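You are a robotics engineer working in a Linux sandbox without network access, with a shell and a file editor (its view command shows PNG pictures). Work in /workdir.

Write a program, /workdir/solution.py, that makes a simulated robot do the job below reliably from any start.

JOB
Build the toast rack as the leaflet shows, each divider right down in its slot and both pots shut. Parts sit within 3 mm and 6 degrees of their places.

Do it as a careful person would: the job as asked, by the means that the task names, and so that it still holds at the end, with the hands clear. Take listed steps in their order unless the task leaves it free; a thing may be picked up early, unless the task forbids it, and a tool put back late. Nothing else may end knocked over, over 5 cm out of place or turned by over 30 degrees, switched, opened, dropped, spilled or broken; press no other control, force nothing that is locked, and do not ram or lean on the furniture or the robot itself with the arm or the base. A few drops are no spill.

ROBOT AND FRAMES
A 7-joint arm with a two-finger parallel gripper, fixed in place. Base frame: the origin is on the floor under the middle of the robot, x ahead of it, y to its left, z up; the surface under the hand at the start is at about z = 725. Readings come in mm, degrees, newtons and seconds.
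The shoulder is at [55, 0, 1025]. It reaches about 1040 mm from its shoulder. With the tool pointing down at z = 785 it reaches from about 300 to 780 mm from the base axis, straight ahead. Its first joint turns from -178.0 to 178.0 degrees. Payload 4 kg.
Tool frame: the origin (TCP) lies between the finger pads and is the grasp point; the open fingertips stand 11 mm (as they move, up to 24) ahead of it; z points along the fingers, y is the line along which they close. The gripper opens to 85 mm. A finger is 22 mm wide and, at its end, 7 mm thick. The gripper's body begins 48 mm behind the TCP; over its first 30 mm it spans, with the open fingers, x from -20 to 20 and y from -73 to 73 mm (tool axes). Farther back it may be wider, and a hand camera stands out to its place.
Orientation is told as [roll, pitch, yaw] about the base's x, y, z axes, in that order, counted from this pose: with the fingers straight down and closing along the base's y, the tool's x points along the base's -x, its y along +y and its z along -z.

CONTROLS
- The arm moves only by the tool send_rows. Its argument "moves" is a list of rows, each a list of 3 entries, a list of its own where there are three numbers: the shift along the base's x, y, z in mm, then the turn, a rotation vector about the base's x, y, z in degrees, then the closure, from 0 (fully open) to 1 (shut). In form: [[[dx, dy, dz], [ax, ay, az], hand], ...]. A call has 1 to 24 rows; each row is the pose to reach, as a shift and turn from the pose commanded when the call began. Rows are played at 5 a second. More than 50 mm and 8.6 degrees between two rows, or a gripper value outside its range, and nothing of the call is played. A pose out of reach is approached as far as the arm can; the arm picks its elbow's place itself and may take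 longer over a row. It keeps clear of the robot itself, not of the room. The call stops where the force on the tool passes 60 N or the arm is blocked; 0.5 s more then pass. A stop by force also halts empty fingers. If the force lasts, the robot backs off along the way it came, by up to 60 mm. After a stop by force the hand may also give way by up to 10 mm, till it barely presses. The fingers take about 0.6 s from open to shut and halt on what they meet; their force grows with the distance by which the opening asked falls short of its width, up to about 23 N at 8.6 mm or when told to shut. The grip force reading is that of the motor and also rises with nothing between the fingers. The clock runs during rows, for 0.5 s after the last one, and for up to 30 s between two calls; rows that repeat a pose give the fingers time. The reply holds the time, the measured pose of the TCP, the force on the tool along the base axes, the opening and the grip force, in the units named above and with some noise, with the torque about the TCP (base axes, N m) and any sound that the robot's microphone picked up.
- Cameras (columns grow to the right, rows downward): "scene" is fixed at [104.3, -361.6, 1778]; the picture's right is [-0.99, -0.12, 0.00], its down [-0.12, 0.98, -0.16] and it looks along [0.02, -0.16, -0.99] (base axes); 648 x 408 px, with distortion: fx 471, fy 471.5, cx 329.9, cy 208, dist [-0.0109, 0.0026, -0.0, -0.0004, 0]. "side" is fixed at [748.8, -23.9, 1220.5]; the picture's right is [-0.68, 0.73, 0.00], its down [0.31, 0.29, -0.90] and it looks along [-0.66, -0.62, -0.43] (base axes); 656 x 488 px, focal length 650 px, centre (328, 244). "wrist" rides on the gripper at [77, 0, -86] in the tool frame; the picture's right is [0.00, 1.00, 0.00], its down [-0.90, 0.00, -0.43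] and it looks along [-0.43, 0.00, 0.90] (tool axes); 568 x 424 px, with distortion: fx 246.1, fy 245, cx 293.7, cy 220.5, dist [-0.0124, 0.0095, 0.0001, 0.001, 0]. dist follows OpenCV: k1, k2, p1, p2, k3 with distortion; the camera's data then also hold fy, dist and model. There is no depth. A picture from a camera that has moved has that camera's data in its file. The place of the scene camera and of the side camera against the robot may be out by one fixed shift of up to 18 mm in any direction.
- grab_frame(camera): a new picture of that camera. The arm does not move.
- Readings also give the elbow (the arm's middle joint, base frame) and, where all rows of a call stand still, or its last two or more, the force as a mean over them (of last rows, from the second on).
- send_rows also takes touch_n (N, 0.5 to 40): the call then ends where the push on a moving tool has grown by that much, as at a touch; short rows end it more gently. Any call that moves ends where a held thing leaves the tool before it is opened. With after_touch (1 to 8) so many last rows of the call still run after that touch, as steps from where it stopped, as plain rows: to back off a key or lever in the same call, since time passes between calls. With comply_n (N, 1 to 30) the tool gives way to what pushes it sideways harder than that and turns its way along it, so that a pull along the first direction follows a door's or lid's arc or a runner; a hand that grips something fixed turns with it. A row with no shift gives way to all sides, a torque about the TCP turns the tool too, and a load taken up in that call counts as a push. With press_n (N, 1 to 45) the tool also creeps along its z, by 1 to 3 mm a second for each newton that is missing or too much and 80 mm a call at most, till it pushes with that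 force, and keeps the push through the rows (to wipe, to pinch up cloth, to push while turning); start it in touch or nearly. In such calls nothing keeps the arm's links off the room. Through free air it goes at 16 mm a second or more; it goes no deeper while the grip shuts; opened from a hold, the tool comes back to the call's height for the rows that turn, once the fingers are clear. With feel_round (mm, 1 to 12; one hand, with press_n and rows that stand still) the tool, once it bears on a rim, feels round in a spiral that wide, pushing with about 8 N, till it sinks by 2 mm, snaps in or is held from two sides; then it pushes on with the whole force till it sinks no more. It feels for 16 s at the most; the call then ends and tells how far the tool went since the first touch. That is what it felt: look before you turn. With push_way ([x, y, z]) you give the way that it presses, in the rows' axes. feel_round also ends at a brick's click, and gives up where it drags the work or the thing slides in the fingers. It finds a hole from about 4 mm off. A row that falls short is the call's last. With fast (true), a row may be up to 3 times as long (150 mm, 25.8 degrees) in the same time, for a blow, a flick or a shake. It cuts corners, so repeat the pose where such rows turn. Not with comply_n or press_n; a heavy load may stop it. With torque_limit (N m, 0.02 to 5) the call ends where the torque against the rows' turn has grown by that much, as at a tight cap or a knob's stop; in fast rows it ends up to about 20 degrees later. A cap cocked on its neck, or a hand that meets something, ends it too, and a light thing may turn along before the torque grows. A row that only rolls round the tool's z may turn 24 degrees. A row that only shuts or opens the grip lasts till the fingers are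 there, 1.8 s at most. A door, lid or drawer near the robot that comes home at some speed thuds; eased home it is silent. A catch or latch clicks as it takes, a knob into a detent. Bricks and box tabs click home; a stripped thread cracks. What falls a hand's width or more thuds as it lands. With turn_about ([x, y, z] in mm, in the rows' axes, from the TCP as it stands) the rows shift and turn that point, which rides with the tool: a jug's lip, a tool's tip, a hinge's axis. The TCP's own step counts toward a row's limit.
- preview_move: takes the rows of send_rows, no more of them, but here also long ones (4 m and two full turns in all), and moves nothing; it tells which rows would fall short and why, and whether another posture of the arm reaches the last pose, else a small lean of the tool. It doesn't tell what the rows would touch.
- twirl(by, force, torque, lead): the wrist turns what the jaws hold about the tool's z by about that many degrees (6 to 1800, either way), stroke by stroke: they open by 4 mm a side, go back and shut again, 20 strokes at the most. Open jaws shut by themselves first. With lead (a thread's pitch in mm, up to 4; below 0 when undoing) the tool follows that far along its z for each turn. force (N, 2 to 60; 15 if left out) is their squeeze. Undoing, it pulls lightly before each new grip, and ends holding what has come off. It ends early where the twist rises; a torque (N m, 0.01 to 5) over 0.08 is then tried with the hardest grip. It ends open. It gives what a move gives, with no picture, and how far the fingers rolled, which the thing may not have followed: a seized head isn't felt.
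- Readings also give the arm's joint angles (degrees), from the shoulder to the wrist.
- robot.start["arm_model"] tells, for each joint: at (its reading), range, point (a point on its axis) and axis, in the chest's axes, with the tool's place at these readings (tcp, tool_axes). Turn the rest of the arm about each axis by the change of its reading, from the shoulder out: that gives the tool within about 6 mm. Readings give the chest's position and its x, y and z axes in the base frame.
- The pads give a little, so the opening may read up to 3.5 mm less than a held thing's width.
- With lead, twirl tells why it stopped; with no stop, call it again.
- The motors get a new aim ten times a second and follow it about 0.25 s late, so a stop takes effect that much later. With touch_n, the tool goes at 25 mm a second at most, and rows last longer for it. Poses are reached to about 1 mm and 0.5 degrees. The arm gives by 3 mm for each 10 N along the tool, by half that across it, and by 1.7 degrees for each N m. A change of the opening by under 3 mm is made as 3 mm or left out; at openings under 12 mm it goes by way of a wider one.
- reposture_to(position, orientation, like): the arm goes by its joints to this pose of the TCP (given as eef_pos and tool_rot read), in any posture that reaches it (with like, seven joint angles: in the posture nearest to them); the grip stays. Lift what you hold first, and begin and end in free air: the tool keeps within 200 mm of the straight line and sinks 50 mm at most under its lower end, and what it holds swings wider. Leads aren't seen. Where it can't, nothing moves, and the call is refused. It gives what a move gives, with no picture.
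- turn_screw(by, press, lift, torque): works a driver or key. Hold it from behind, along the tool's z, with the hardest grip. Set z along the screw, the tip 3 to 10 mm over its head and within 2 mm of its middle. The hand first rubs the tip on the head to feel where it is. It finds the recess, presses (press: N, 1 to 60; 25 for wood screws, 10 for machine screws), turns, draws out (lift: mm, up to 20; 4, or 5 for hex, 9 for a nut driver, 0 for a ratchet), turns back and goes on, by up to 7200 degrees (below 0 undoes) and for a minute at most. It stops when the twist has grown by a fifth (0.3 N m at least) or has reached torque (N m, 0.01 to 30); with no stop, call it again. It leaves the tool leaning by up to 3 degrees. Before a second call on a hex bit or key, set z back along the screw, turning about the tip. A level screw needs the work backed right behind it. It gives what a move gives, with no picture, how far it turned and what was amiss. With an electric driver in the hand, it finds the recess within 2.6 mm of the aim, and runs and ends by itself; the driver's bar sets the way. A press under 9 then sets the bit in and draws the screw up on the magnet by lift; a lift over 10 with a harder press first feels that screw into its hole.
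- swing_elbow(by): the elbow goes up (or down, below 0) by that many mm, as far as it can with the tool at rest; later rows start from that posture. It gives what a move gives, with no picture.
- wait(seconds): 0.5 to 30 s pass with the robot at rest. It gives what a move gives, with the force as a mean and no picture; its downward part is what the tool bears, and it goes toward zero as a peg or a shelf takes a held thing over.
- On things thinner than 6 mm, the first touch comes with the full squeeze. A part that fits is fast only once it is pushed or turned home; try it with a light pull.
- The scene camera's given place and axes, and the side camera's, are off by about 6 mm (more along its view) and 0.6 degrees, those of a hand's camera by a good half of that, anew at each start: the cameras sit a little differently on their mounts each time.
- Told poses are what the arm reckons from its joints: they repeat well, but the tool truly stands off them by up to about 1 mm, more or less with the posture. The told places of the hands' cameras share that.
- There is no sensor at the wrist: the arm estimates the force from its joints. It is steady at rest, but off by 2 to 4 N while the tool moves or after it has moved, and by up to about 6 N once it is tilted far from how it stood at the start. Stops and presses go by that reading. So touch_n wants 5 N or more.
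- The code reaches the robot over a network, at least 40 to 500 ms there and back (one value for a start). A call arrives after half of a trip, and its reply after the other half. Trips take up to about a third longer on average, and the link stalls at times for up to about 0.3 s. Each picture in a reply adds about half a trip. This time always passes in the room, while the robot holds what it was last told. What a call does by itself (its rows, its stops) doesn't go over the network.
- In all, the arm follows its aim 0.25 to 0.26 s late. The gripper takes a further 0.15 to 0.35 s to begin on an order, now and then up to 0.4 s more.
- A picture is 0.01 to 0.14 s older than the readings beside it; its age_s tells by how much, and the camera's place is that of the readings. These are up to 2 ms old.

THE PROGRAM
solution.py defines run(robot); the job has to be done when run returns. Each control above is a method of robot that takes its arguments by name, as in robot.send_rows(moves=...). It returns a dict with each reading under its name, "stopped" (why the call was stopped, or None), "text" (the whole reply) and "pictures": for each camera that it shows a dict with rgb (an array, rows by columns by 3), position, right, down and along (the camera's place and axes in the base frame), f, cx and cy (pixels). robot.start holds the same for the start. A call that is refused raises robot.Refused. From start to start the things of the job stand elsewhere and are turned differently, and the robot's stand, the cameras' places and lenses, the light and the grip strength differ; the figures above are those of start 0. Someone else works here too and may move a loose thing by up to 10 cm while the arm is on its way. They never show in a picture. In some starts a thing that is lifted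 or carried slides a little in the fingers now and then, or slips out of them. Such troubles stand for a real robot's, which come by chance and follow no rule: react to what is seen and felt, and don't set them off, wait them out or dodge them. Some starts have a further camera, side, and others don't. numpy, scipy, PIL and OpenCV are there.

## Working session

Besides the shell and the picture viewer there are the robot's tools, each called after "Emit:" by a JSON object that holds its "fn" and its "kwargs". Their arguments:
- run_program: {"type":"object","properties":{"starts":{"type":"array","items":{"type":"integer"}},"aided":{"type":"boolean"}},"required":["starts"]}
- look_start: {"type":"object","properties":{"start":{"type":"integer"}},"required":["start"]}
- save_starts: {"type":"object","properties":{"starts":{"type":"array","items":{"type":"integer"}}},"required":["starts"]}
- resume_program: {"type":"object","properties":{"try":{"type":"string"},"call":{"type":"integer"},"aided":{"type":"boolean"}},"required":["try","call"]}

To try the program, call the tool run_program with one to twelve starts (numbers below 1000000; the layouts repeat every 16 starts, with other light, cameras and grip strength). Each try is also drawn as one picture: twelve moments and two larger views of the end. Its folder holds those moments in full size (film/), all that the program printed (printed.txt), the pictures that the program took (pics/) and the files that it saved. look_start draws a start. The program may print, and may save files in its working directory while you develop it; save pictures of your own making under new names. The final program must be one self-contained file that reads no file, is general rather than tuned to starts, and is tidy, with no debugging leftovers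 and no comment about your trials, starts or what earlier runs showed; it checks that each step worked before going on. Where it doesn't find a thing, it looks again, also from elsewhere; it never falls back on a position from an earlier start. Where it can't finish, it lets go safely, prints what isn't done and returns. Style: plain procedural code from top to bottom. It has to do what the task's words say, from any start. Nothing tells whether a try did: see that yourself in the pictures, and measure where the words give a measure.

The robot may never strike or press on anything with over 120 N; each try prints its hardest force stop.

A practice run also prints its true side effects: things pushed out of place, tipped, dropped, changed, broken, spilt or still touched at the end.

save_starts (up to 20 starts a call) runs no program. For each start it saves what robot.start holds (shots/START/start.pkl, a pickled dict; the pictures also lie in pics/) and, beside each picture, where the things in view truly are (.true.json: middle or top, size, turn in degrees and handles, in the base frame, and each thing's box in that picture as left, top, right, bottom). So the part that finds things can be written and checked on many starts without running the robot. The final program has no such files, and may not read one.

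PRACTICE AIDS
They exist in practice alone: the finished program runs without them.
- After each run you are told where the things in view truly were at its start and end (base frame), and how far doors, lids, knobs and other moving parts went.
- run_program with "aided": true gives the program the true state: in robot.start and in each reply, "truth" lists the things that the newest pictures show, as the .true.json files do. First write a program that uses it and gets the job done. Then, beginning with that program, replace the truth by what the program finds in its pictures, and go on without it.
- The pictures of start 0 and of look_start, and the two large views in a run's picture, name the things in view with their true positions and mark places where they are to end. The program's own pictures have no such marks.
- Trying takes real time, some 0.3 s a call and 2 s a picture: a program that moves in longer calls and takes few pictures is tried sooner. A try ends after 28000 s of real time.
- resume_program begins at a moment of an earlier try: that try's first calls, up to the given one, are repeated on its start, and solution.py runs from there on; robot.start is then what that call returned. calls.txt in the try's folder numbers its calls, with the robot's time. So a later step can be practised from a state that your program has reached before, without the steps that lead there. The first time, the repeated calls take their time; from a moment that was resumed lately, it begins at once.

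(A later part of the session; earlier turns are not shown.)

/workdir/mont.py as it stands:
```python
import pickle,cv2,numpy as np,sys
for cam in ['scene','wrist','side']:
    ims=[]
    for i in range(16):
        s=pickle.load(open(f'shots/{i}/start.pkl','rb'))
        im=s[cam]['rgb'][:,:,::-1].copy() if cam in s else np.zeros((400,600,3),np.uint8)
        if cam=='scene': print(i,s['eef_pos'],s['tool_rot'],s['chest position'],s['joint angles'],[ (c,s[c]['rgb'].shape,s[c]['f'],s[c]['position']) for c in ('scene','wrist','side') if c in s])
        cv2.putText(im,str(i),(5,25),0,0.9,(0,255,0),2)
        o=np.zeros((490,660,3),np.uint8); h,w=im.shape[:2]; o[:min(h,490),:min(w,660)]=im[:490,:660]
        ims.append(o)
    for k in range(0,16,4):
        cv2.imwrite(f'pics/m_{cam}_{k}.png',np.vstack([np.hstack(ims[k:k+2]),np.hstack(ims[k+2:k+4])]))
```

```bash
cd /workdir && sed -i "s/s\[cam\]\['rgb'\]/s['pictures'][cam]['rgb']/; s/if cam in s else/if cam in s['pictures'] else/; s/\[ (c,s\[c\]\['rgb'\].shape,s\[c\]\['f'\],s\[c\]\['position'\]) for c in ('scene','wrist','side') if c in s\]/[(c,p['rgb'].shape[:2],p['f'],p['position'].tolist()) for c,p in s['pictures'].items()]/" mont.py && python3 -c "
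import pickle
s=pickle.load(open('shots/0/start.pkl','rb'));print(s.keys())" && python3 mont.py
```

```text
dict_keys(['stopped', 'text', 't', 'eef_pos', 'tool_rot', 'contact_force', 'ft_torque', 'opening', 'finger_force', 'joint angles', 'elbow', 'chest position', 'chest axes', 'pictures', 'arm_model'])
0 [87.0, -451.8, 974.5] [0.0, 0.0, 0.0] [0.0, 0.0, 1024.7] [-85.9, 23.1, 1.2, 90.9, -0.5, 66.0, -92.7] [('scene', (408, 648), 471.0, [104.3, -361.6, 1778.0]), ('wrist', (424, 568), 246.1, [11.0, -451.5, 1060.3]), ('side', (488, 656), 650.5, [748.8, -23.9, 1220.5])]
1 [-135.3, -350.7, 1073.8] [0.0, 0.0, -0.1] [0.0, 0.1, 1024.7] [-119.1, 12.6, 0.3, 87.0, -0.1, 80.5, -60.7] [('scene', (408, 648), 405.1, [123.9, -323.8, 1720.6]), ('wrist', (424, 568), 246.1, [-213.1, -351.1, 1159.5]), ('side', (488, 656), 670.4, [509.5, 80.6, 1250.6])]
2 [245.7, -388.8, 1076.6] [0.0, 0.0, 0.1] [0.0, 0.0, 1024.9] [-64.3, 16.5, 0.4, 81.3, -0.1, 82.3, -115.2] [('scene', (408, 648), 391.8, [229.7, -468.2, 1721.9]), ('wrist', (424, 568), 246.1, [169.8, -389.0, 1162.1]), ('side', (488, 656), 625.2, [710.9, 261.7, 1227.8])]
3 [-48.2, -449.9, 1041.7] [0.1, -0.1, 0.0] [-0.3, 0.1, 1024.8] [-100.4, 21.6, 4.9, 80.2, -1.9, 78.4, -74.7] [('scene', (408, 648), 463.1, [-17.2, -408.6, 1777.1]), ('wrist', (424, 568), 246.1, [-126.0, -450.4, 1127.6]), ('side', (488, 656), 563.4, [-759.1, -152.4, 1216.2])]
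4 [263.2, -376.6, 1017.8] [0.1, 0.0, 0.0] [0.0, -0.0, 1024.8] [-61.7, 17.9, 0.2, 90.2, -0.1, 71.9, -118.1] [('scene', (408, 648), 314.9, [14.4, -617.0, 1789.8]), ('wrist', (424, 568), 246.1, [186.1, -375.7, 1103.6]), ('side', (488, 656), 670.4, [954.0, 298.6, 1134.9])]
5 [223.2, -402.1, 1058.3] [0.0, 0.0, -0.1] [-0.0, 0.0, 1024.8] [-68.1, 17.3, 0.0, 83.5, 0.0, 79.2, -112.0] [('scene', (408, 648), 422.3, [-125.1, -385.6, 1701.2]), ('wrist', (424, 568), 246.1, [146.4, -401.2, 1144.3]), ('side', (488, 656), 651.4, [916.8, -305.7, 1109.4])]
6 [-107.3, -434.5, 1016.0] [0.0, 0.0, 0.0] [-0.1, -0.1, 1024.7] [-111.3, 22.9, -0.1, 83.2, 0.0, 74.0, -68.8] [('scene', (408, 648), 420.2, [104.1, -314.6, 1780.2]), ('wrist', (424, 568), 246.1, [-183.6, -433.6, 1102.1]), ('side', (488, 656), 670.4, [635.7, 140.9, 1226.5])]
7 [451.3, -302.4, 981.0] [0.0, 0.0, 0.0] [-0.2, 0.1, 1024.8] [-28.6, 28.3, 14.8, 81.8, -7.3, 70.8, -135.9] [('scene', (408, 648), 359.8, [-181.4, -441.0, 1784.0]), ('wrist', (424, 568), 246.1, [374.3, -301.6, 1067.0]), ('side', (488, 656), 588.4, [-690.3, 22.0, 1116.7])]
8 [431.3, -272.4, 1077.3] [0.0, 0.1, -0.1] [0.1, -0.0, 1024.8] [-19.0, 21.3, 26.5, 76.0, -9.3, 85.0, -135.2] [('scene', (408, 648), 391.3, [321.2, -505.6, 1750.3]), ('wrist', (424, 568), 246.1, [355.5, -271.9, 1163.3]), ('side', (488, 656), 651.5, [443.9, 481.8, 1058.1])]
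9 [320.6, -330.4, 1048.5] [-0.1, -0.1, 0.0] [0.0, 0.0, 1024.8] [-51.6, 15.7, 0.5, 87.5, -0.1, 76.7, -127.9] [('scene', (408, 648), 493.5, [-1.1, -325.5, 1778.6]), ('wrist', (424, 568), 246.1, [243.3, -329.1, 1134.5]), ('side', (488, 656), 670.4, [915.5, 211.5, 1383.7])]
10 [-171.8, -426.6, 1014.6] [-0.1, 0.0, 0.0] [-0.0, 0.0, 1024.7] [-108.0, 25.7, 16.9, 79.8, -7.5, 75.6, -54.9] [('scene', (408, 648), 400.7, [-41.4, -585.3, 1742.3]), ('wrist', (424, 568), 246.1, [-248.6, -425.6, 1100.5]), ('side', (488, 656), 670.4, [764.1, -80.1, 1200.8])]
11 [96.8, -459.6, 1038.0] [0.0, 0.0, 0.0] [0.0, 0.1, 1024.8] [-85.5, 21.5, 0.1, 81.1, 0.0, 77.4, -94.4] [('scene', (408, 648), 325.6, [328.4, -416.3, 1806.5]), ('wrist', (424, 568), 246.1, [19.1, -460.1, 1124.1]), ('side', (488, 656), 563.6, [-494.3, 32.3, 1155.0])]
12 [-152.3, -439.6, 969.4] [0.0, 0.0, 0.0] [-0.1, -0.0, 1024.9] [-116.1, 27.9, -0.2, 84.1, 0.1, 68.0, -64.1] [('scene', (408, 648), 407.8, [175.9, -367.8, 1694.4]), ('wrist', (424, 568), 246.1, [-230.1, -440.3, 1055.3]), ('side', (488, 656), 670.4, [899.3, 206.8, 1105.1])]
13 [37.4, -458.3, 974.4] [0.0, 0.0, 0.0] [-0.0, -0.1, 1024.7] [-92.8, 23.9, 0.2, 89.7, -0.1, 66.4, -87.0] [('scene', (408, 648), 393.5, [104.5, -525.8, 1742.9]), ('wrist', (424, 568), 246.1, [-39.6, -457.2, 1060.1]), ('side', (488, 656), 670.4, [747.8, -0.3, 1038.8])]
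14 [449.8, -93.7, 1076.7] [0.0, 0.1, -0.1] [0.0, -0.0, 1024.7] [0.6, 12.4, 18.3, 87.1, -3.9, 81.2, -162.2] [('scene', (408, 648), 512.3, [83.0, -213.2, 1747.7]), ('wrist', (424, 568), 246.1, [372.1, -93.2, 1162.7]), ('side', (488, 656), 670.4, [-844.6, -512.1, 1242.0])]
15 [9.8, -433.1, 1028.2] [0.0, 0.0, 0.0] [0.1, 0.1, 1024.9] [-95.4, 18.5, 2.0, 87.4, -0.7, 74.2, -82.6] [('scene', (408, 648), 475.1, [227.0, -472.8, 1772.5]), ('wrist', (424, 568), 246.1, [-66.2, -432.6, 1114.2]), ('side', (488, 656), 670.4, [857.8, 416.2, 1391.9])]
```

View /workdir/pics/m_scene_0.png

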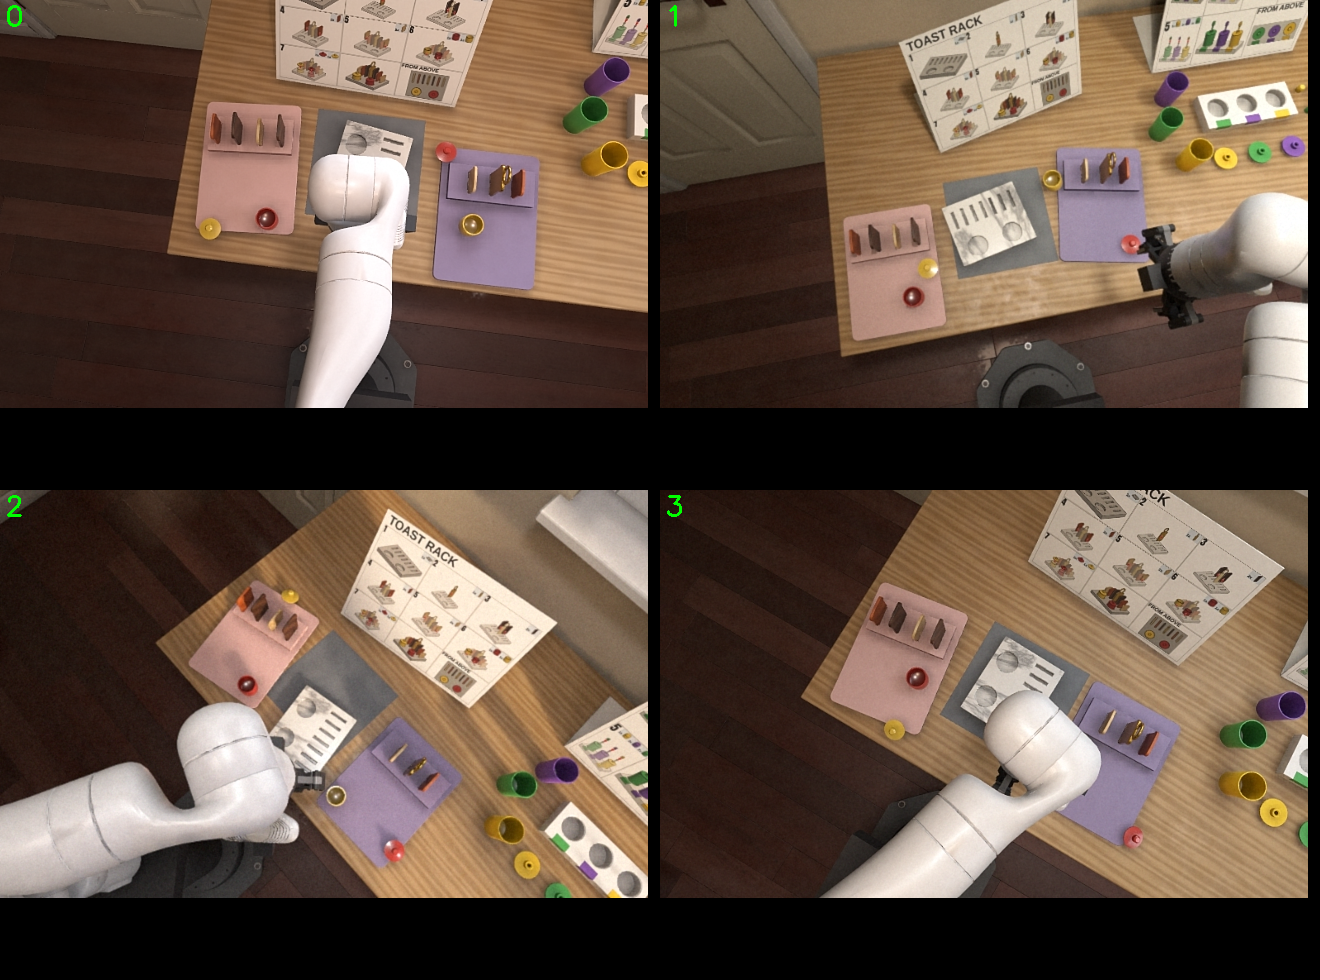

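View /workdir/pics/m_side_0.png

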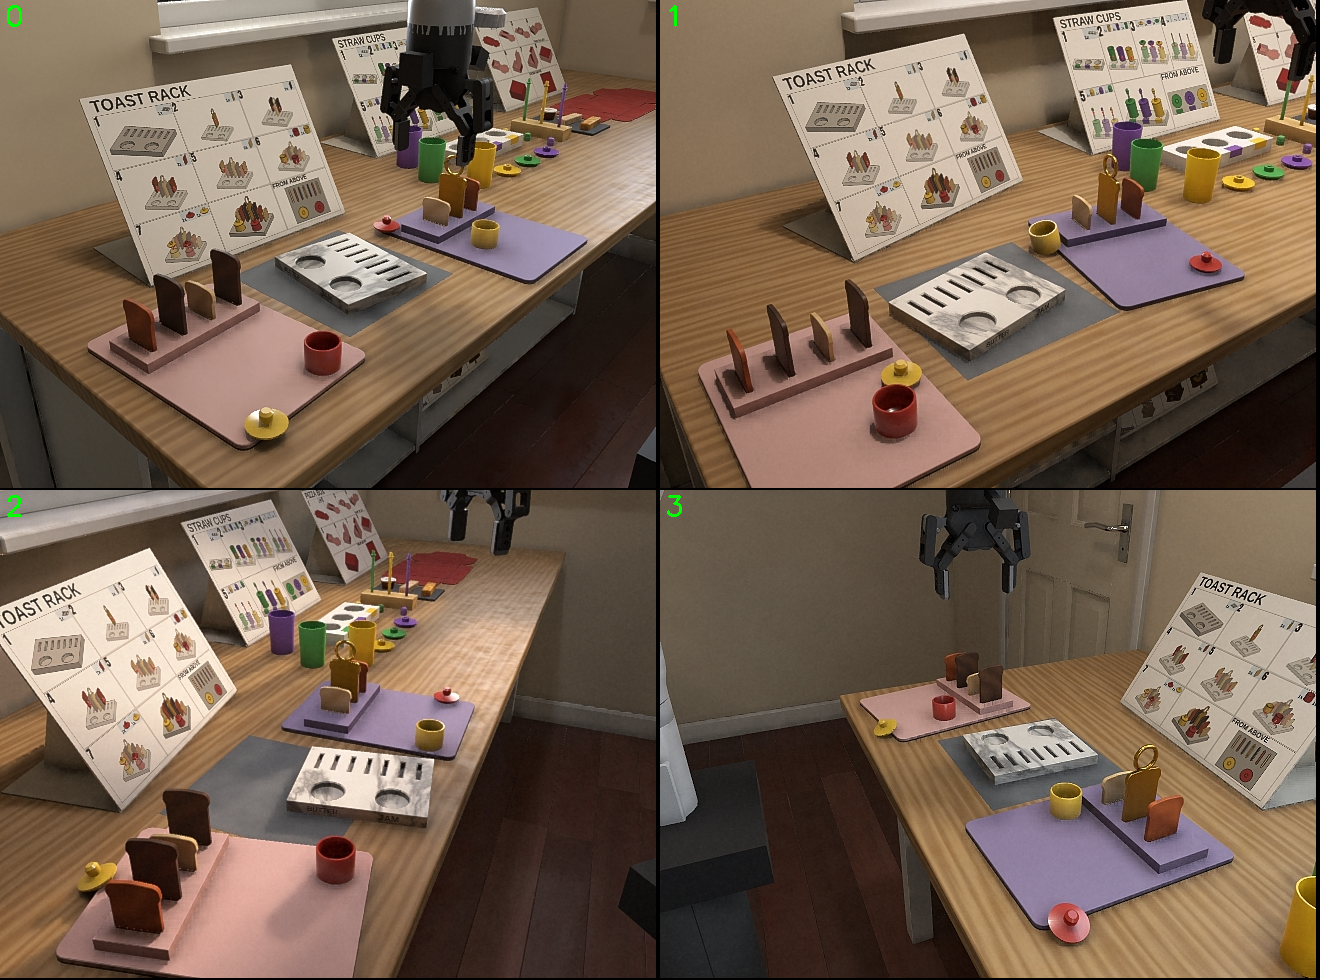

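View /workdir/pics/m_wrist_0.png

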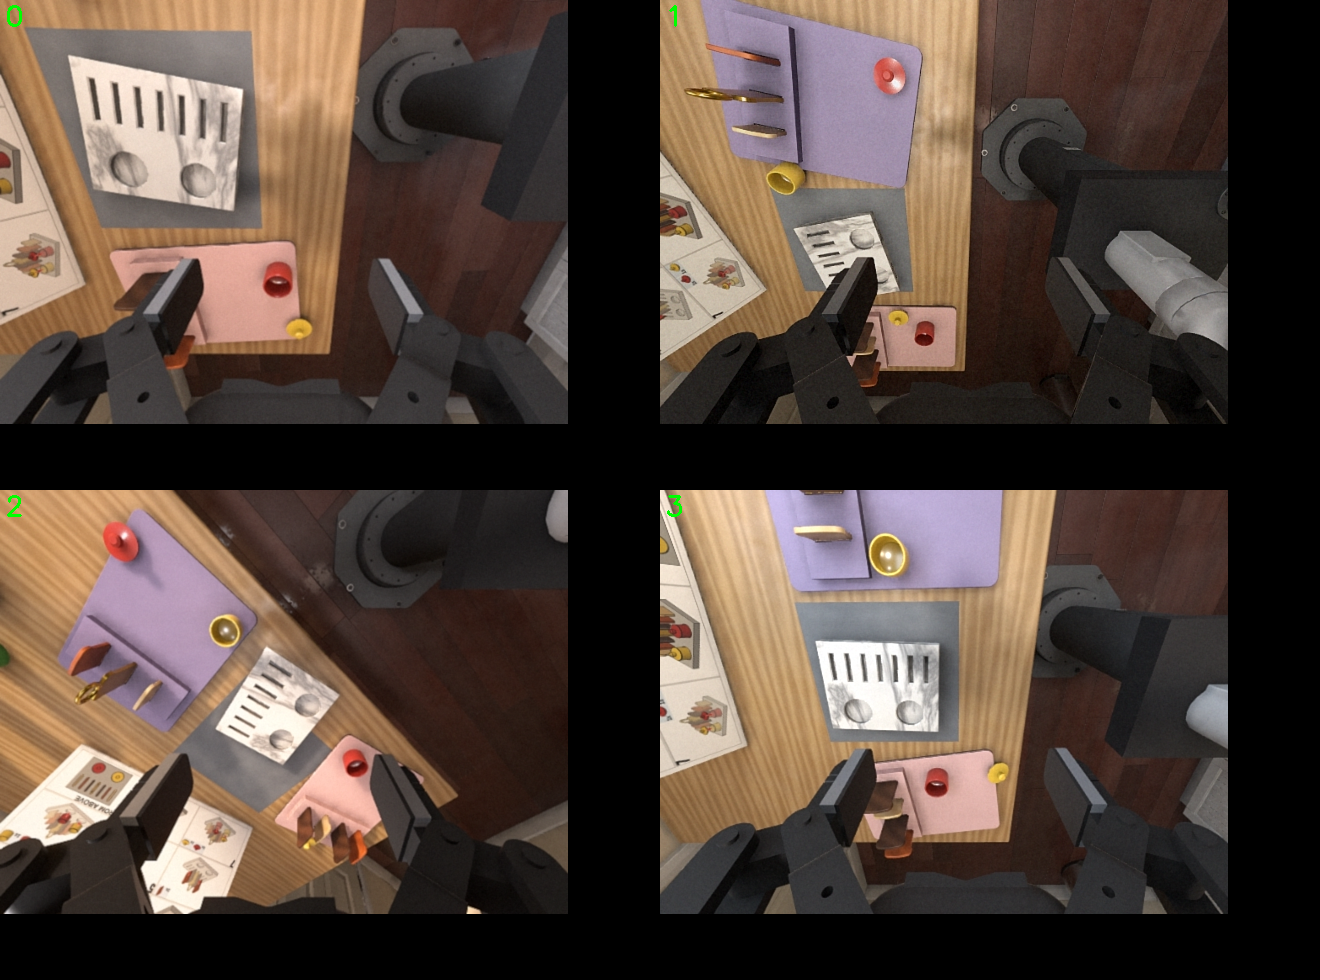

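```bash
cd /workdir && python3 - <<'E'
import pickle,cv2,numpy as np,json
ims=[]
for i in range(4,16):
    s=pickle.load(open(f'shots/{i}/start.pkl','rb'))
    im=s['pictures']['scene']['rgb'][:,:,::-1].copy()
    cv2.putText(im,str(i),(5,25),0,0.9,(0,255,0),2)
    ims.append(im)
cv2.imwrite('pics/a.png',np.vstack([np.hstack(ims[k:k+3]) for k in range(0,12,3)]))
for i in (0,1,2,7,10):
    d=json.load(open(f'shots/{i}/pics/000_side.true.json'))
    for t in d['things']:
        if 'tilt' in t and (t['tilt'] or 'leaflet' in t['name'] or 'beaker' in t['name']): print(i,t)
for i in range(16):
  for c in ('scene','side','wrist'):
    d=json.load(open(f'shots/{i}/pics/000_{c}.true.json'))
    if c=='scene': print(i,[(t['name'],t['tilt']) for t in d['things'] if t.get('tilt')])
    for t in d['things']:
        if 'leaflet' in t['name']: print('   ',t)
E
```

```text
1 {'name': 'yellow butter pot', 'centre': [-91.0, -642.0, 748.0], 'size': [46.0, 46.0, 36.0], 'yaw': -153.0, 'tilt': 15, 'foot_top_z': [722.0, 773.0], 'box': [368, 220, 401, 255]}
2 {'name': 'yellow pot lid', 'centre': [745.0, -347.0, 743.0], 'size': [47.0, 47.0, 25.0], 'yaw': -58.0, 'tilt': 20, 'foot_top_z': [720.0, 765.0], 'box': [77, 372, 117, 402]}
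7 {'name': 'red pot lid', 'centre': [-374.0, -371.0, 742.0], 'size': [47.0, 47.0, 25.0], 'yaw': 32.0, 'tilt': 20, 'foot_top_z': [720.0, 765.0], 'box': [461, 401, 510, 442]}
10 {'name': 'yellow beaker', 'centre': [-400.0, -585.0, 769.0], 'size': [60.0, 58.0, 88.0], 'yaw': 180.0, 'tilt': 0, 'foot_top_z': [725.0, 813.0], 'box': [454, 158, 487, 210]}
10 {'name': 'green beaker', 'centre': [-355.0, -680.0, 769.0], 'size': [60.0, 58.0, 88.0], 'yaw': -180.0, 'tilt': 0, 'foot_top_z': [725.0, 813.0], 'box': [400, 155, 431, 207]}
0 []
1 [('yellow butter pot', 15)]
2 [('yellow pot lid', 20)]
3 [('yellow pot lid', 23), ('red pot lid', 19)]
4 [('yellow pot lid', 25)]
5 []
6 [('yellow pot lid', 26)]
7 [('red pot lid', 20)]
8 [('yellow pot lid', 20), ('red pot lid', 20)]
9 [('yellow pot lid', 20), ('red pot lid', 19)]
10 []
11 [('yellow butter pot', 15), ('red pot lid', 24)]
12 [('yellow pot lid', 17)]
13 [('red pot lid', 18)]
    {'name': 'toast rack leaflet', 'centre': [-55.0, -827.0, 858.0], 'size': [420.0, 193.0, 265.0], 'yaw': -180.0, 'tilt': 0, 'foot_top_z': [725.0, 990.0], 'box': [140, 301, 367, 413]}
    {'name': 'toast rack leaflet', 'centre': [-55.0, -827.0, 858.0], 'size': [420.0, 193.0, 265.0], 'yaw': -180.0, 'tilt': 0, 'foot_top_z': [725.0, 990.0], 'box': [112, 118, 364, 315]}
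    {'name': 'toast rack leaflet', 'centre': [-55.0, -827.0, 858.0], 'size': [420.0, 193.0, 265.0], 'yaw': -180.0, 'tilt': 0, 'foot_top_z': [725.0, 990.0], 'box': [-14, -7, 123, 295]}
14 [('yellow pot lid', 20)]
15 [('yellow butter pot', 15), ('yellow pot lid', 20)]
```

View /workdir/pics/a.png

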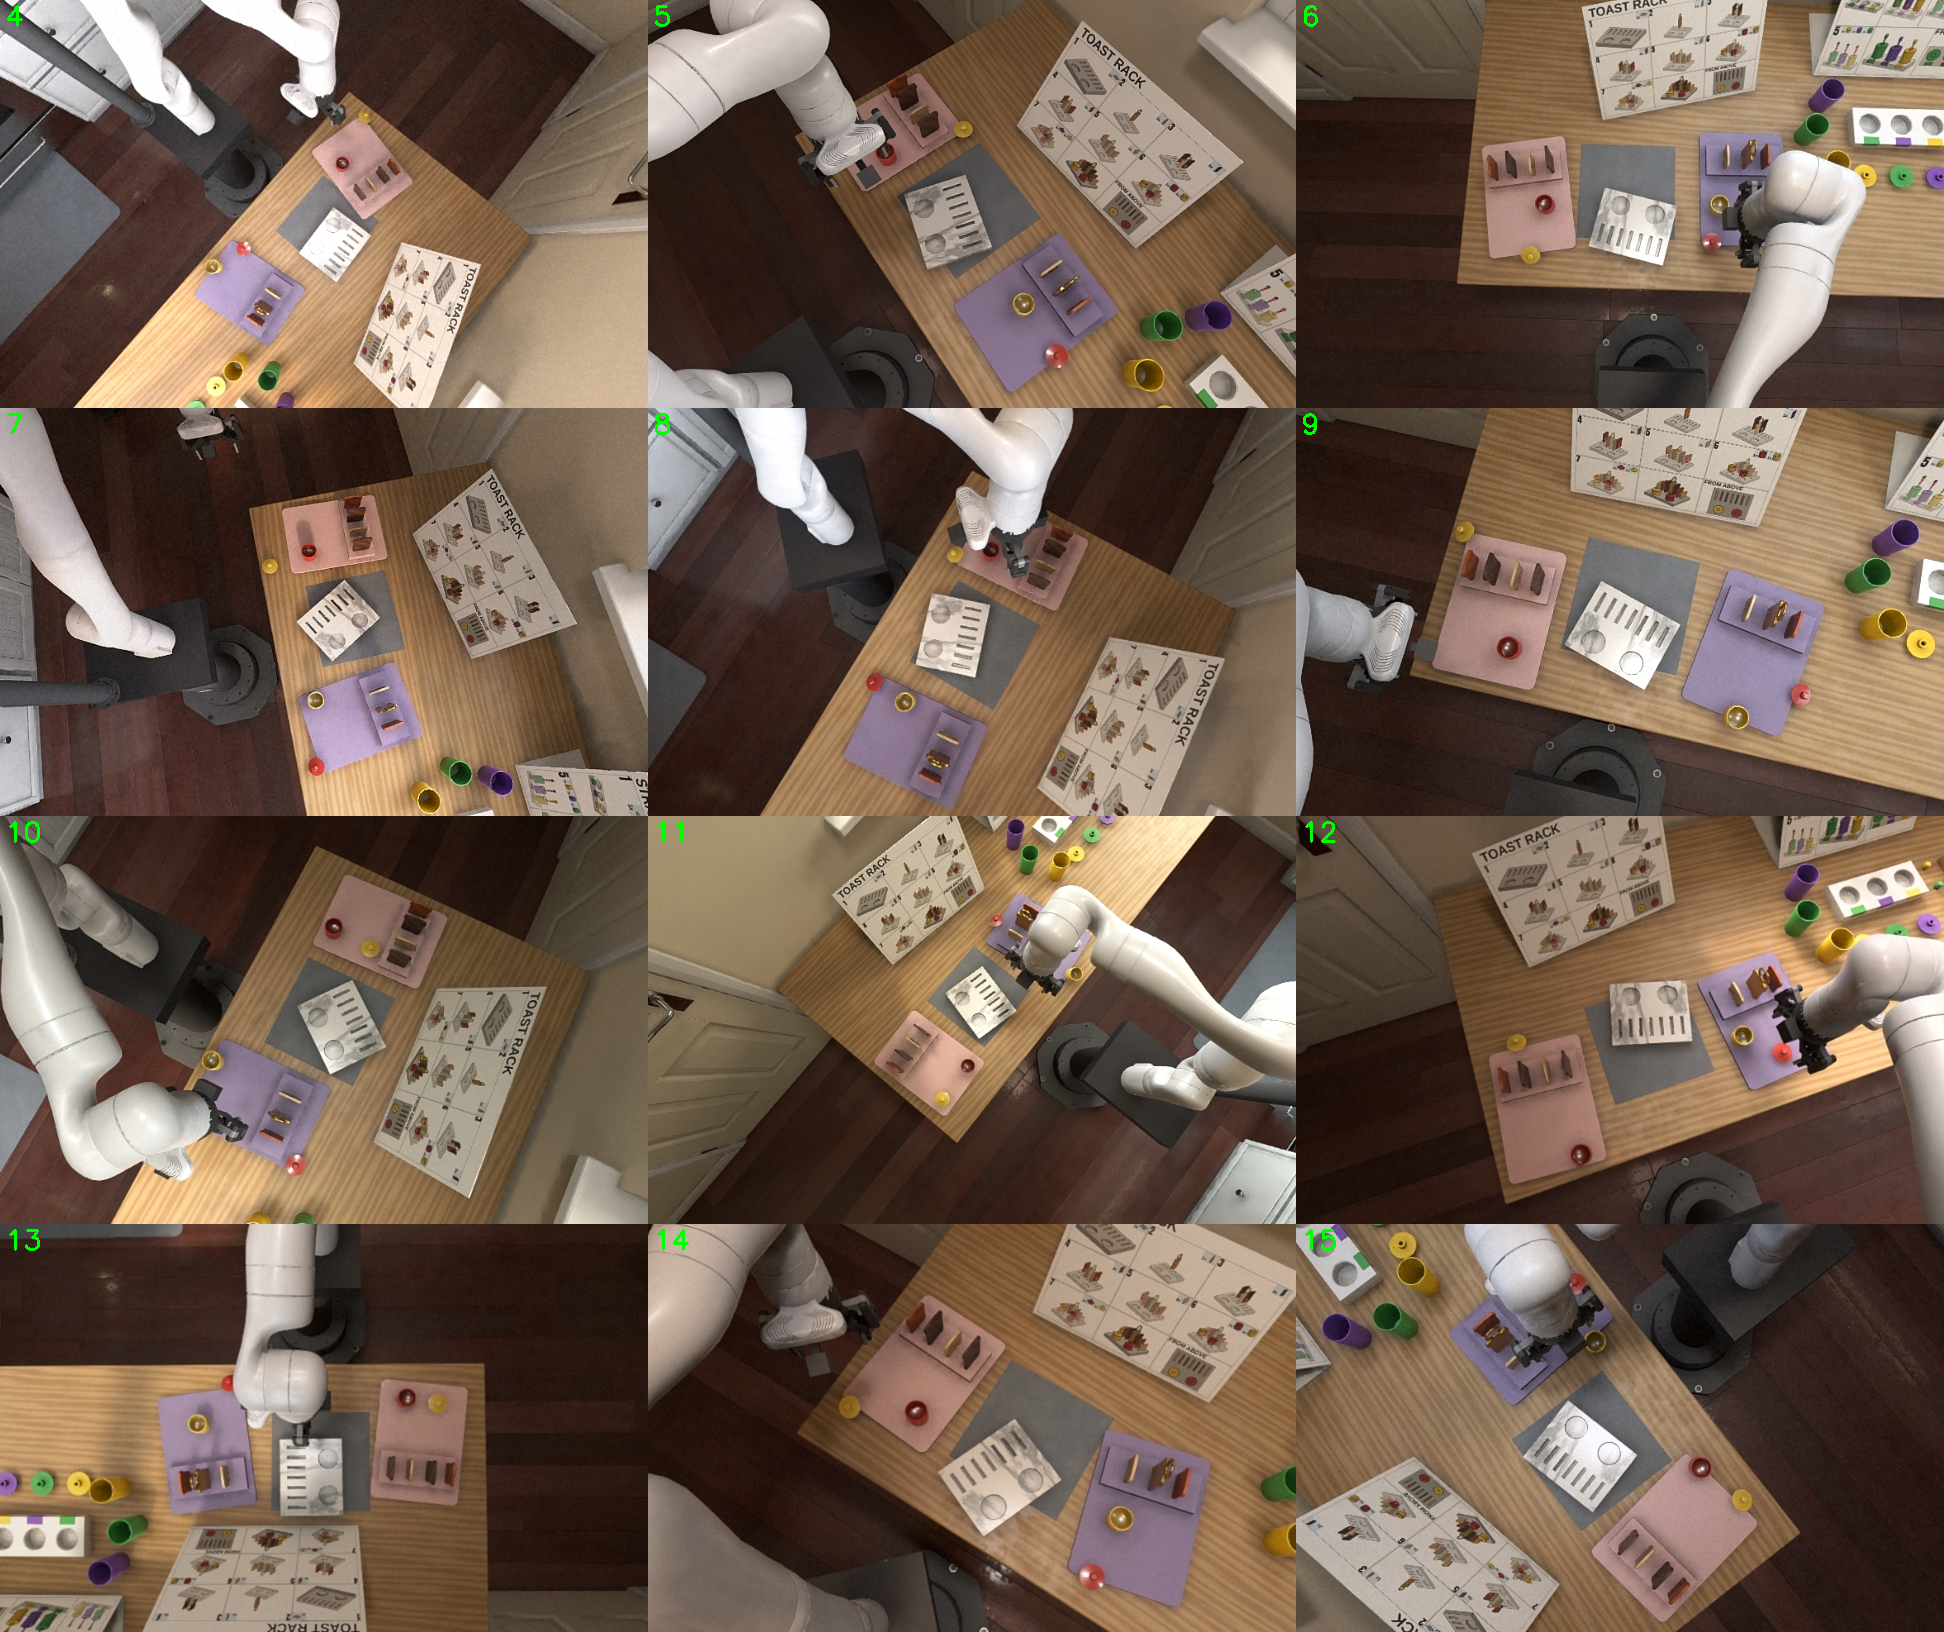

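Emit:
{"fn": "look_start", "kwargs": {"start": 13}}

```text
t: 0.0
eef_pos: [37.4, -458.3, 974.4]
tool_rot: [0.0, 0.0, 0.0]
contact_force: [0.0, 0.0, 0.0]
ft_torque: [0.0, 0.0, 0.0]
opening: 85.3
finger_force: 0.0
joint angles: [-92.8, 23.9, 0.2, 89.7, -0.1, 66.4, -87.0]
elbow: [46.1, -170.0, 1409.2]
chest position: [-0.0, -0.1, 1024.7]
chest axes: [[1.0, 0.0, 0.0], [0.0, 1.0, 0.0], [0.0, 0.0, 1.0]]
pictures: runs/002_start13/pics/000_scene.png, runs/002_start13/pics/000_wrist.png, runs/002_start13/pics/000_side.png
```

View /workdir/runs/002_start13/pics/000_side.png

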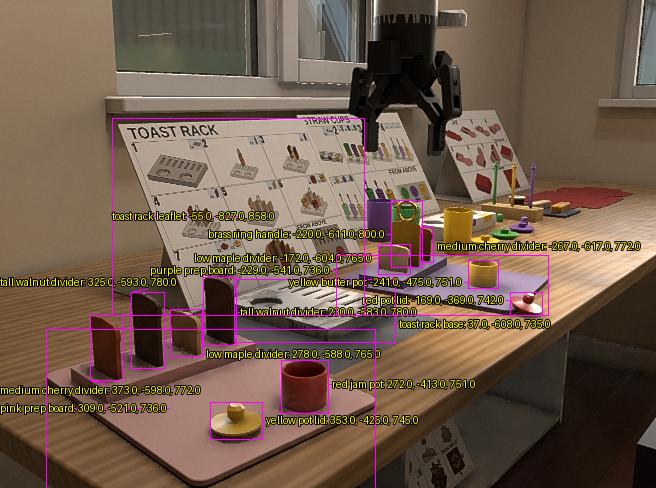

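```bash
cd /workdir && mkdir -p dev && cat > dev/base_lib.py <<'E'
import numpy as np, cv2, pickle, time
from scipy.spatial.transform import Rotation as Rot
R0=np.diag([-1.,1.,-1.])
def R_of(rpy): return Rot.from_euler('xyz',rpy,degrees=True).as_matrix()@R0
def rpy_of(R): return Rot.from_matrix(R@R0).as_euler('xyz',degrees=True)
def Rz(a): return Rot.from_euler('z',a,degrees=True).as_matrix()
S={}
def init(robot):
    S['r']=robot; S['last']=robot.start
    S['p']=np.array(robot.start['eef_pos'],float); S['R']=R_of(robot.start['tool_rot']); S['g']=0.0
def go(p=None,R=None,g=None,step=45,astep=8,hold=0,**kw):
    p=S['p'] if p is None else np.array(p,float); R=S['R'] if R is None else R; g=S['g'] if g is None else g
    d=p-S['p']; rv=Rot.from_matrix(R@S['R'].T).as_rotvec(degrees=True)
    n=int(max(1,np.ceil(np.linalg.norm(d)/step),np.ceil(np.linalg.norm(rv)/astep)))
    done=0
    while done<n:
        m=min(20,n-done)
        rows=[[(d*(k+1)/n).tolist(),(rv*(k+1)/n).tolist(),g] for k in range(m)]
        done+=m
        if done==n: rows+=[rows[-1]]*hold
        o=S['r'].send_rows(moves=rows,**kw); S['last']=o
        if o['stopped']:
            print('stopped',o['stopped']); S['p']=np.array(o['eef_pos']); S['R']=R_of(o['tool_rot']); S['g']=g; return o
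    S['p']=p; S['R']=R; S['g']=g
    return o
def thing(name,k=0):
    return [t for t in S['truth'] if t['name']==name][k]
E
cat dev/base_lib.py > solution.py; cat >> solution.py <<'E'
def run(robot):
    init(robot)
    print(robot.start['truth'] if 'truth' in robot.start else None)
    log=[]
    def snap():
        o=robot.grab_frame(camera='wrist'); log.append(o); print(o['text'])
    # leaflet: camera looks toward -y
    o=go([37,-500,1000],Rz(-80)@R0)
    print(o.keys(), o['text'], o['pictures'].keys())
    R=Rot.from_euler('x',-30,degrees=True).as_matrix()@Rz(-80)@R0
    go([-55,-680,900],R); snap()
    for x,z,y in ((60,910,-770),(-55,910,-770),(-170,910,-770),(-170,840,-720),(-55,840,-720),(60,840,-720),):
        go([x,y+20,z],R); snap()
    go([37,-500,1000],Rz(-80)@R0)
    pickle.dump(log,open('log.pkl','wb'))
E
```

```text
(no output)
```

```bash
cd /workdir && sed -i 's/(-170,840,-720),(-55,840,-720),(60,840,-720),/(-150,870,-740),(-55,850,-740),(60,850,-740),/; s/((60,910,-770),(-55,910,-770),(-170,910,-770)/((60,930,-800),(-55,930,-800),(-170,930,-800)/' solution.py && tail -12 solution.py
```

```text
    log=[]
    def snap():
        o=robot.grab_frame(camera='wrist'); log.append(o); print(o['text'])
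    # leaflet: camera looks toward -y
    o=go([37,-500,1000],Rz(-80)@R0)
    print(o.keys(), o['text'], o['pictures'].keys())
    R=Rot.from_euler('x',-30,degrees=True).as_matrix()@Rz(-80)@R0
    go([-55,-680,900],R); snap()
    for x,z,y in ((60,930,-800),(-55,930,-800),(-170,930,-800),(-150,870,-740),(-55,850,-740),(60,850,-740),):
        go([x,y+20,z],R); snap()
    go([37,-500,1000],Rz(-80)@R0)
    pickle.dump(log,open('log.pkl','wb'))
```

Emit:
{"fn": "run_program", "kwargs": {"starts": [13], "aided": true}}

```text
start 13: the program ran to its end; ended at 15 s after 16 calls; force stops 0; side effects: none; picture: runs/003_start13/film.png
truly, at the start (base frame, mm): toast rack base middle [37.0, -608.0, 735.0], turned 91.0 degrees; brass ring handle middle [-220.0, -611.0, 800.0], turned -172.0 degrees; tall walnut divider middle [325.0, -593.0, 780.0], turned 174.0 degrees; tall walnut divider middle [230.0, -583.0, 780.0], turned 174.0 degrees; medium cherry divider middle [373.0, -598.0, 772.0], turned 174.0 degrees; medium cherry divider middle [-267.0, -617.0, 772.0], turned -172.0 degrees; low maple divider middle [278.0, -588.0, 765.0], turned 174.0 degrees; low maple divider middle [-172.0, -604.0, 765.0], turned -172.0 degrees; yellow butter pot middle [-241.0, -475.0, 751.0], turned -61.0 degrees; yellow pot lid middle [353.0, -425.0, 745.0], turned 67.0 degrees; red jam pot middle [272.0, -413.0, 751.0], turned 150.0 degrees; red pot lid middle [-169.0, -369.0, 742.0], turned -148.0 degrees; pink prep board middle [309.0, -521.0, 736.0], turned 174.0 degrees; purple prep board middle [-229.0, -541.0, 736.0], turned -172.0 degrees; toast rack leaflet middle [-55.0, -827.0, 858.0], turned -180.0 degrees
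truly, at the end (base frame, mm): toast rack base middle [37.0, -608.0, 735.0], turned 91.0 degrees; brass ring handle middle [-220.0, -611.0, 800.0], turned -172.0 degrees; tall walnut divider middle [325.0, -593.0, 780.0], turned 174.0 degrees; tall walnut divider middle [230.0, -583.0, 780.0], turned 174.0 degrees; medium cherry divider middle [373.0, -598.0, 772.0], turned 174.0 degrees; medium cherry divider middle [-267.0, -617.0, 772.0], turned -172.0 degrees; low maple divider middle [278.0, -588.0, 765.0], turned 174.0 degrees; low maple divider middle [-172.0, -604.0, 765.0], turned -172.0 degrees; yellow butter pot middle [-241.0, -475.0, 751.0], turned -61.0 degrees; yellow pot lid middle [353.0, -425.0, 745.0], turned 67.0 degrees; red jam pot middle [272.0, -413.0, 751.0], turned 150.0 degrees; red pot lid middle [-169.0, -369.0, 742.0], turned -148.0 degrees; purple prep board middle [-229.0, -541.0, 736.0], turned -172.0 degrees; pink prep board middle [309.0, -521.0, 736.0], turned 174.0 degrees; toast rack leaflet middle [-55.0, -827.0, 858.0], turned -180.0 degrees
 823.0]}, {'name': 'tall walnut divider', 'centre': [230.0, -583.0, 780.0], 'size': [6.0, 58.0, 86.0], 'yaw': 174.0, 'tilt': 0, 'foot_top_z': [736.0, 823.0]}, {'name': 'medium cherry divider', 'centre': [373.0, -598.0, 772.0], 'size': [6.0, 58.0, 71.0], 'yaw': 174.0, 'tilt': 0, 'foot_top_z': [736.0, 808.0]}, {'name': 'medium cherry divider', 'centre': [-267.0, -617.0, 772.0], 'size': [6.0, 58.0, 71.0], 'yaw': -172.0, 'tilt': 0, 'foot_top_z': [736.0, 808.0]}, {'name': 'low maple divider', 'centre': [278.0, -588.0, 765.0], 'size': [6.0, 58.0, 56.0], 'yaw': 174.0, 'tilt': 0, 'foot_top_z': [736.0, 793.0]}, {'name': 'low maple divider', 'centre': [-172.0, -604.0, 765.0], 'size': [6.0, 58.0, 56.0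], 'yaw': -172.0, 'tilt': 0, 'foot_top_z': [736.0, 793.0]}, {'name': 'yellow butter pot', 'centre': [-241.0, -475.0, 751.0], 'size': [46.0, 46.0, 36.0], 'yaw': -61.0, 'tilt': 0, 'foot_top_z': [733.0, 769.0]}, {'name': 'yellow pot lid', 'centre': [353.0, -425.0, 745.0], 'size': [47.0, 47.0, 25.0], 'yaw': 67.0, 'tilt': 0, 'foot_top_z': [733.0, 758.0]}, {'name': 'red jam pot', 'centre': [272.0, -413.0, 751.0], 'size': [46.0, 46.0, 36.0], 'yaw': 150.0, 'tilt': 0, 'foot_top_z': [733.0, 769.0]}, {'name': 'red pot lid', 'centre': [-169.0, -369.0, 742.0], 'size': [47.0, 47.0, 25.0], 'yaw': -148.0, 'tilt': 18, 'foot_top_z': [721.0, 764.0]}, {'name': 'pink prep board', 'centre': [309.0, -521.0, 736.0], 'size': [220.0, 300.0, 23.0], 'yaw': 174.0, 'tilt': 0, 'foot_top_z': [725.0, 748.0]}, {'name': 'purple prep board', 'centre': [-229.0, -541.0, 736.0], 'size': [220.0, 300.0, 23.0], 'yaw': -172.0, 'tilt': 0, 'foot_top_z': [725.0, 748.0]}, {'name': 'toast rack leaflet', 'centre': [-55.0, -827.0, 858.0], 'size': [420.0, 193.0, 265.0], 'yaw': -180.0, 'tilt': 0, 'foot_top_z': [725.0, 990.0]}]
dict_keys(['stopped', 'text', 't', 'eef_pos', 'tool_rot', 'contact_force', 'ft_torque', 'opening', 'finger_force', 'joint angles', 'elbow', "joints allow a turn about the tool's z of", 'chest position', 'chest axes', 'truth', 'pictures']) t: 2.8
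eef_pos: [37.4, -500.3, 1000.1]
tool_rot: [-0.3, 0.0, -79.9]
contact_force: [-0.5, 1.5, 0.1]
ft_torque: [-0.07, -0.4, -0.14]
opening: 85.3
finger_force: 0.2
joint angles: [-80.7, 28.5, 19.4, 78.3, -9.2, 74.6, -159.6]
elbow: [87.0, -201.0, 1393.1]
joints allow a turn about the tool's z of: [50.0, -360.0]
chest position: [-0.0, -0.1, 1024.7]
chest axes: [[1.0, 0.0, 0.0], [0.0, 1.0, 0.0], [0.0, 0.0, 1.0]] dict_keys([])
taken
taken
taken
taken
taken
taken
taken
```

```bash
cd /workdir && ls runs/003_start13 runs/003_start13/pics; cat runs/003_start13/calls.txt | cut -c1-200; python3 - <<'E'
import cv2,glob,numpy as np
fs=sorted(glob.glob('runs/003_start13/pics/*wrist.png'))
print(fs)
ims=[cv2.imread(f)[:300] for f in fs[-6:]]
cv2.imwrite('pics/a.png',np.vstack([np.hstack(ims[:3]),np.hstack(ims[3:][::-1])]))
E
```

```text
runs/003_start13:
calls.txt
film
film.png
log.pkl
pics
printed.txt
solution.py

runs/003_start13/pics:
000_scene.json
000_scene.png
000_side.json
000_side.png
000_wrist.json
000_wrist.png
003_wrist.json
003_wrist.png
006_wrist.json
006_wrist.png
008_wrist.json
008_wrist.png
010_wrist.json
010_wrist.png
012_wrist.json
012_wrist.png
015_wrist.json
015_wrist.png
017_wrist.json
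017_wrist.png
1 2.8 s send_rows
2 4.6 s send_rows
3 4.7 s grab_frame
4 6.1 s send_rows
5 6.2 s grab_frame
6 7.5 s send_rows
7 7.5 s grab_frame
8 8.9 s send_rows
9 9.0 s grab_frame
10 10.1 s send_rows
11 10.2 s grab_frame
12 11.5 s send_rows
13 11.6 s grab_frame
14 12.8 s send_rows
15 12.9 s grab_frame
16 14.8 s send_rows
['runs/003_start13/pics/000_wrist.png', 'runs/003_start13/pics/003_wrist.png', 'runs/003_start13/pics/006_wrist.png', 'runs/003_start13/pics/008_wrist.png', 'runs/003_start13/pics/010_wrist.png', 'runs/003_start13/pics/012_wrist.png', 'runs/003_start13/pics/015_wrist.png', 'runs/003_start13/pics/017_wrist.png']
```

View /workdir/pics/a.png

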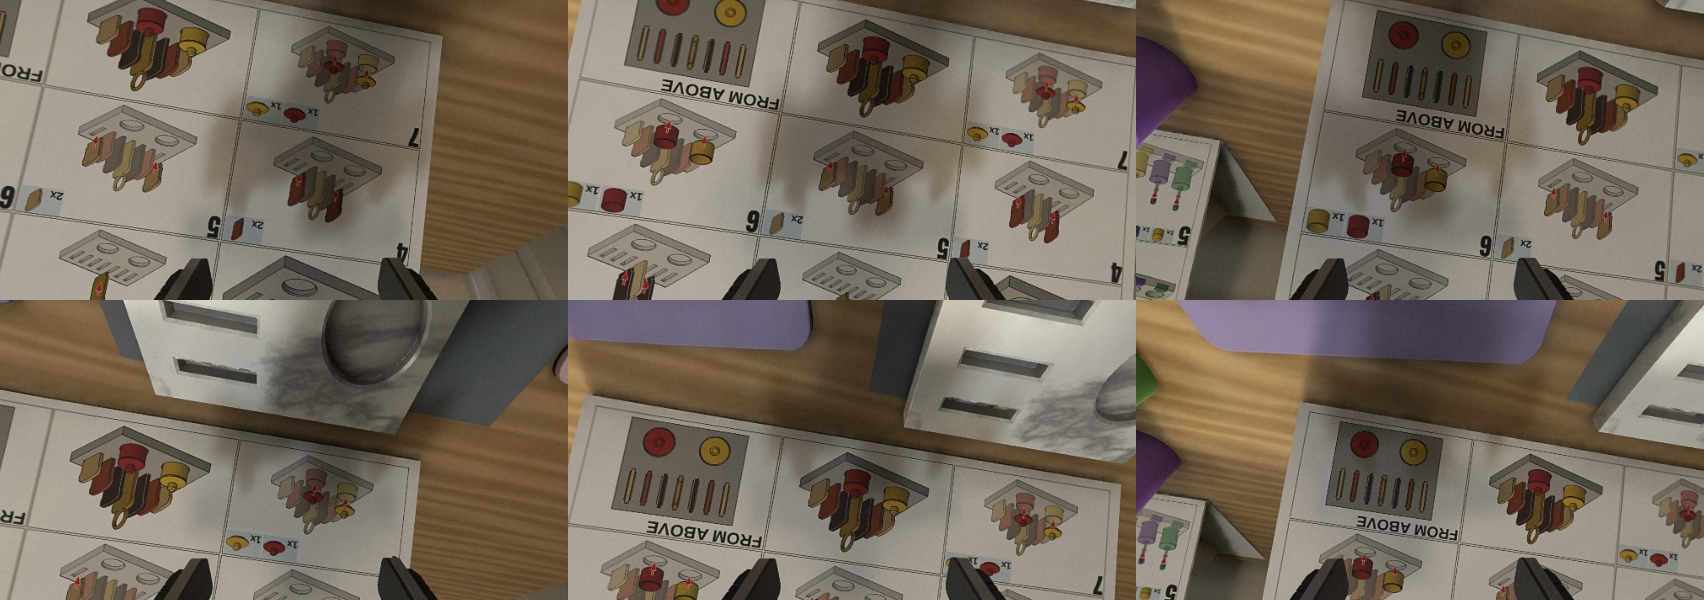

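```bash
cd /workdir && cat dev/base_lib.py > solution.py; cat >> solution.py <<'E'
CAMP=np.array([77,0,-86.]); CAMA=np.array([-0.43,0,0.903])
def view(target,yaw,dist,tilt=0):
    # tilt>0 : camera looks more straight down
    R=Rz(yaw)@Rot.from_euler('y',tilt,degrees=True).as_matrix()@R0
    p=np.array(target)-R@(CAMP+CAMA*dist)
    return p,R
def run(robot):
    init(robot); S['truth']=robot.start['truth']
    log=[]
    def snap(tag):
        o=robot.grab_frame(camera='wrist'); log.append(dict(tag=tag,pic=o['pictures']['wrist'],pos=S['last']['eef_pos'],rot=S['last']['tool_rot'],open=S['last']['opening'],j=S['last']['joint angles'])); print(tag,S['last']['eef_pos'],S['last']['tool_rot'],S['last']['joint angles'])
    def turn(yaw):
        y0=S.get('yaw',0); n=int(np.ceil(abs(yaw-y0)/120))
        for k in range(n): go(R=Rz(y0+(yaw-y0)*(k+1)/n)@R0)
        S['yaw']=yaw
    b=np.array(thing('toast rack base')['centre']); b[2]=745
    for yaw in (0,90,180):
        go([b[0],b[1]+60,960]); turn(yaw)
        for dist,tilt in ((260,0),(180,0),(170,22)):
            p,R=view(b,yaw,dist,tilt); go(p,R,hold=2); snap('base')
    go([b[0],b[1]+60,960],Rz(180)@R0)
    # dividers from the side
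    t=np.array(thing('tall walnut divider',1)['centre'])
    turn(0)
    go([t[0]-60,t[1],960])
    p,R=view(t,0,190,-35); go(p,R,hold=2); snap('walnut')
    go([t[0]-60,t[1],960],R0)
    turn(90)
    c=np.array(thing('low maple divider',0)['centre'])+[24,0,20]
    p,R=view(c,90,230,0); go(p,R,hold=2); snap('row')
    go([c[0],c[1],960])
    turn(180)
    c=np.array(thing('medium cherry divider',0)['centre'])
    go([c[0]+60,c[1],960])
    p,R=view(c,180,190,-35); go(p,R,hold=2); snap('cherry')
    go([c[0]+60,c[1],960],Rz(180)@R0)
    for n in ('yellow pot lid','red jam pot'):
        c=np.array(thing(n)['centre'])
        go([c[0],c[1],960],Rz(180)@R0)
        for dist,tilt in ((165,0),(175,-35)):
            p,R=view(c,180,dist,tilt); go(p,R,hold=2); snap(n)
    go([c[0],c[1],960],Rz(180)@R0)
    c=np.array(thing('brass ring handle')['centre'])
    go([c[0]+100,c[1],960])
    p,R=view(c+[0,0,15],180,240,-35); go(p,R,hold=2); snap('handle')
    go([c[0]+100,c[1],960],Rz(180)@R0)
    for g in (0.3,0.9):
        go(g=g,hold=5); snap('grip'); o=robot.grab_frame(camera='side'); log.append(dict(tag='side',pic=o['pictures']['side'],pos=S['last']['eef_pos'],rot=S['last']['tool_rot'],open=S['last']['opening']))
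    pickle.dump(log,open('log.pkl','wb'))
E
```

```text
(no output)
```

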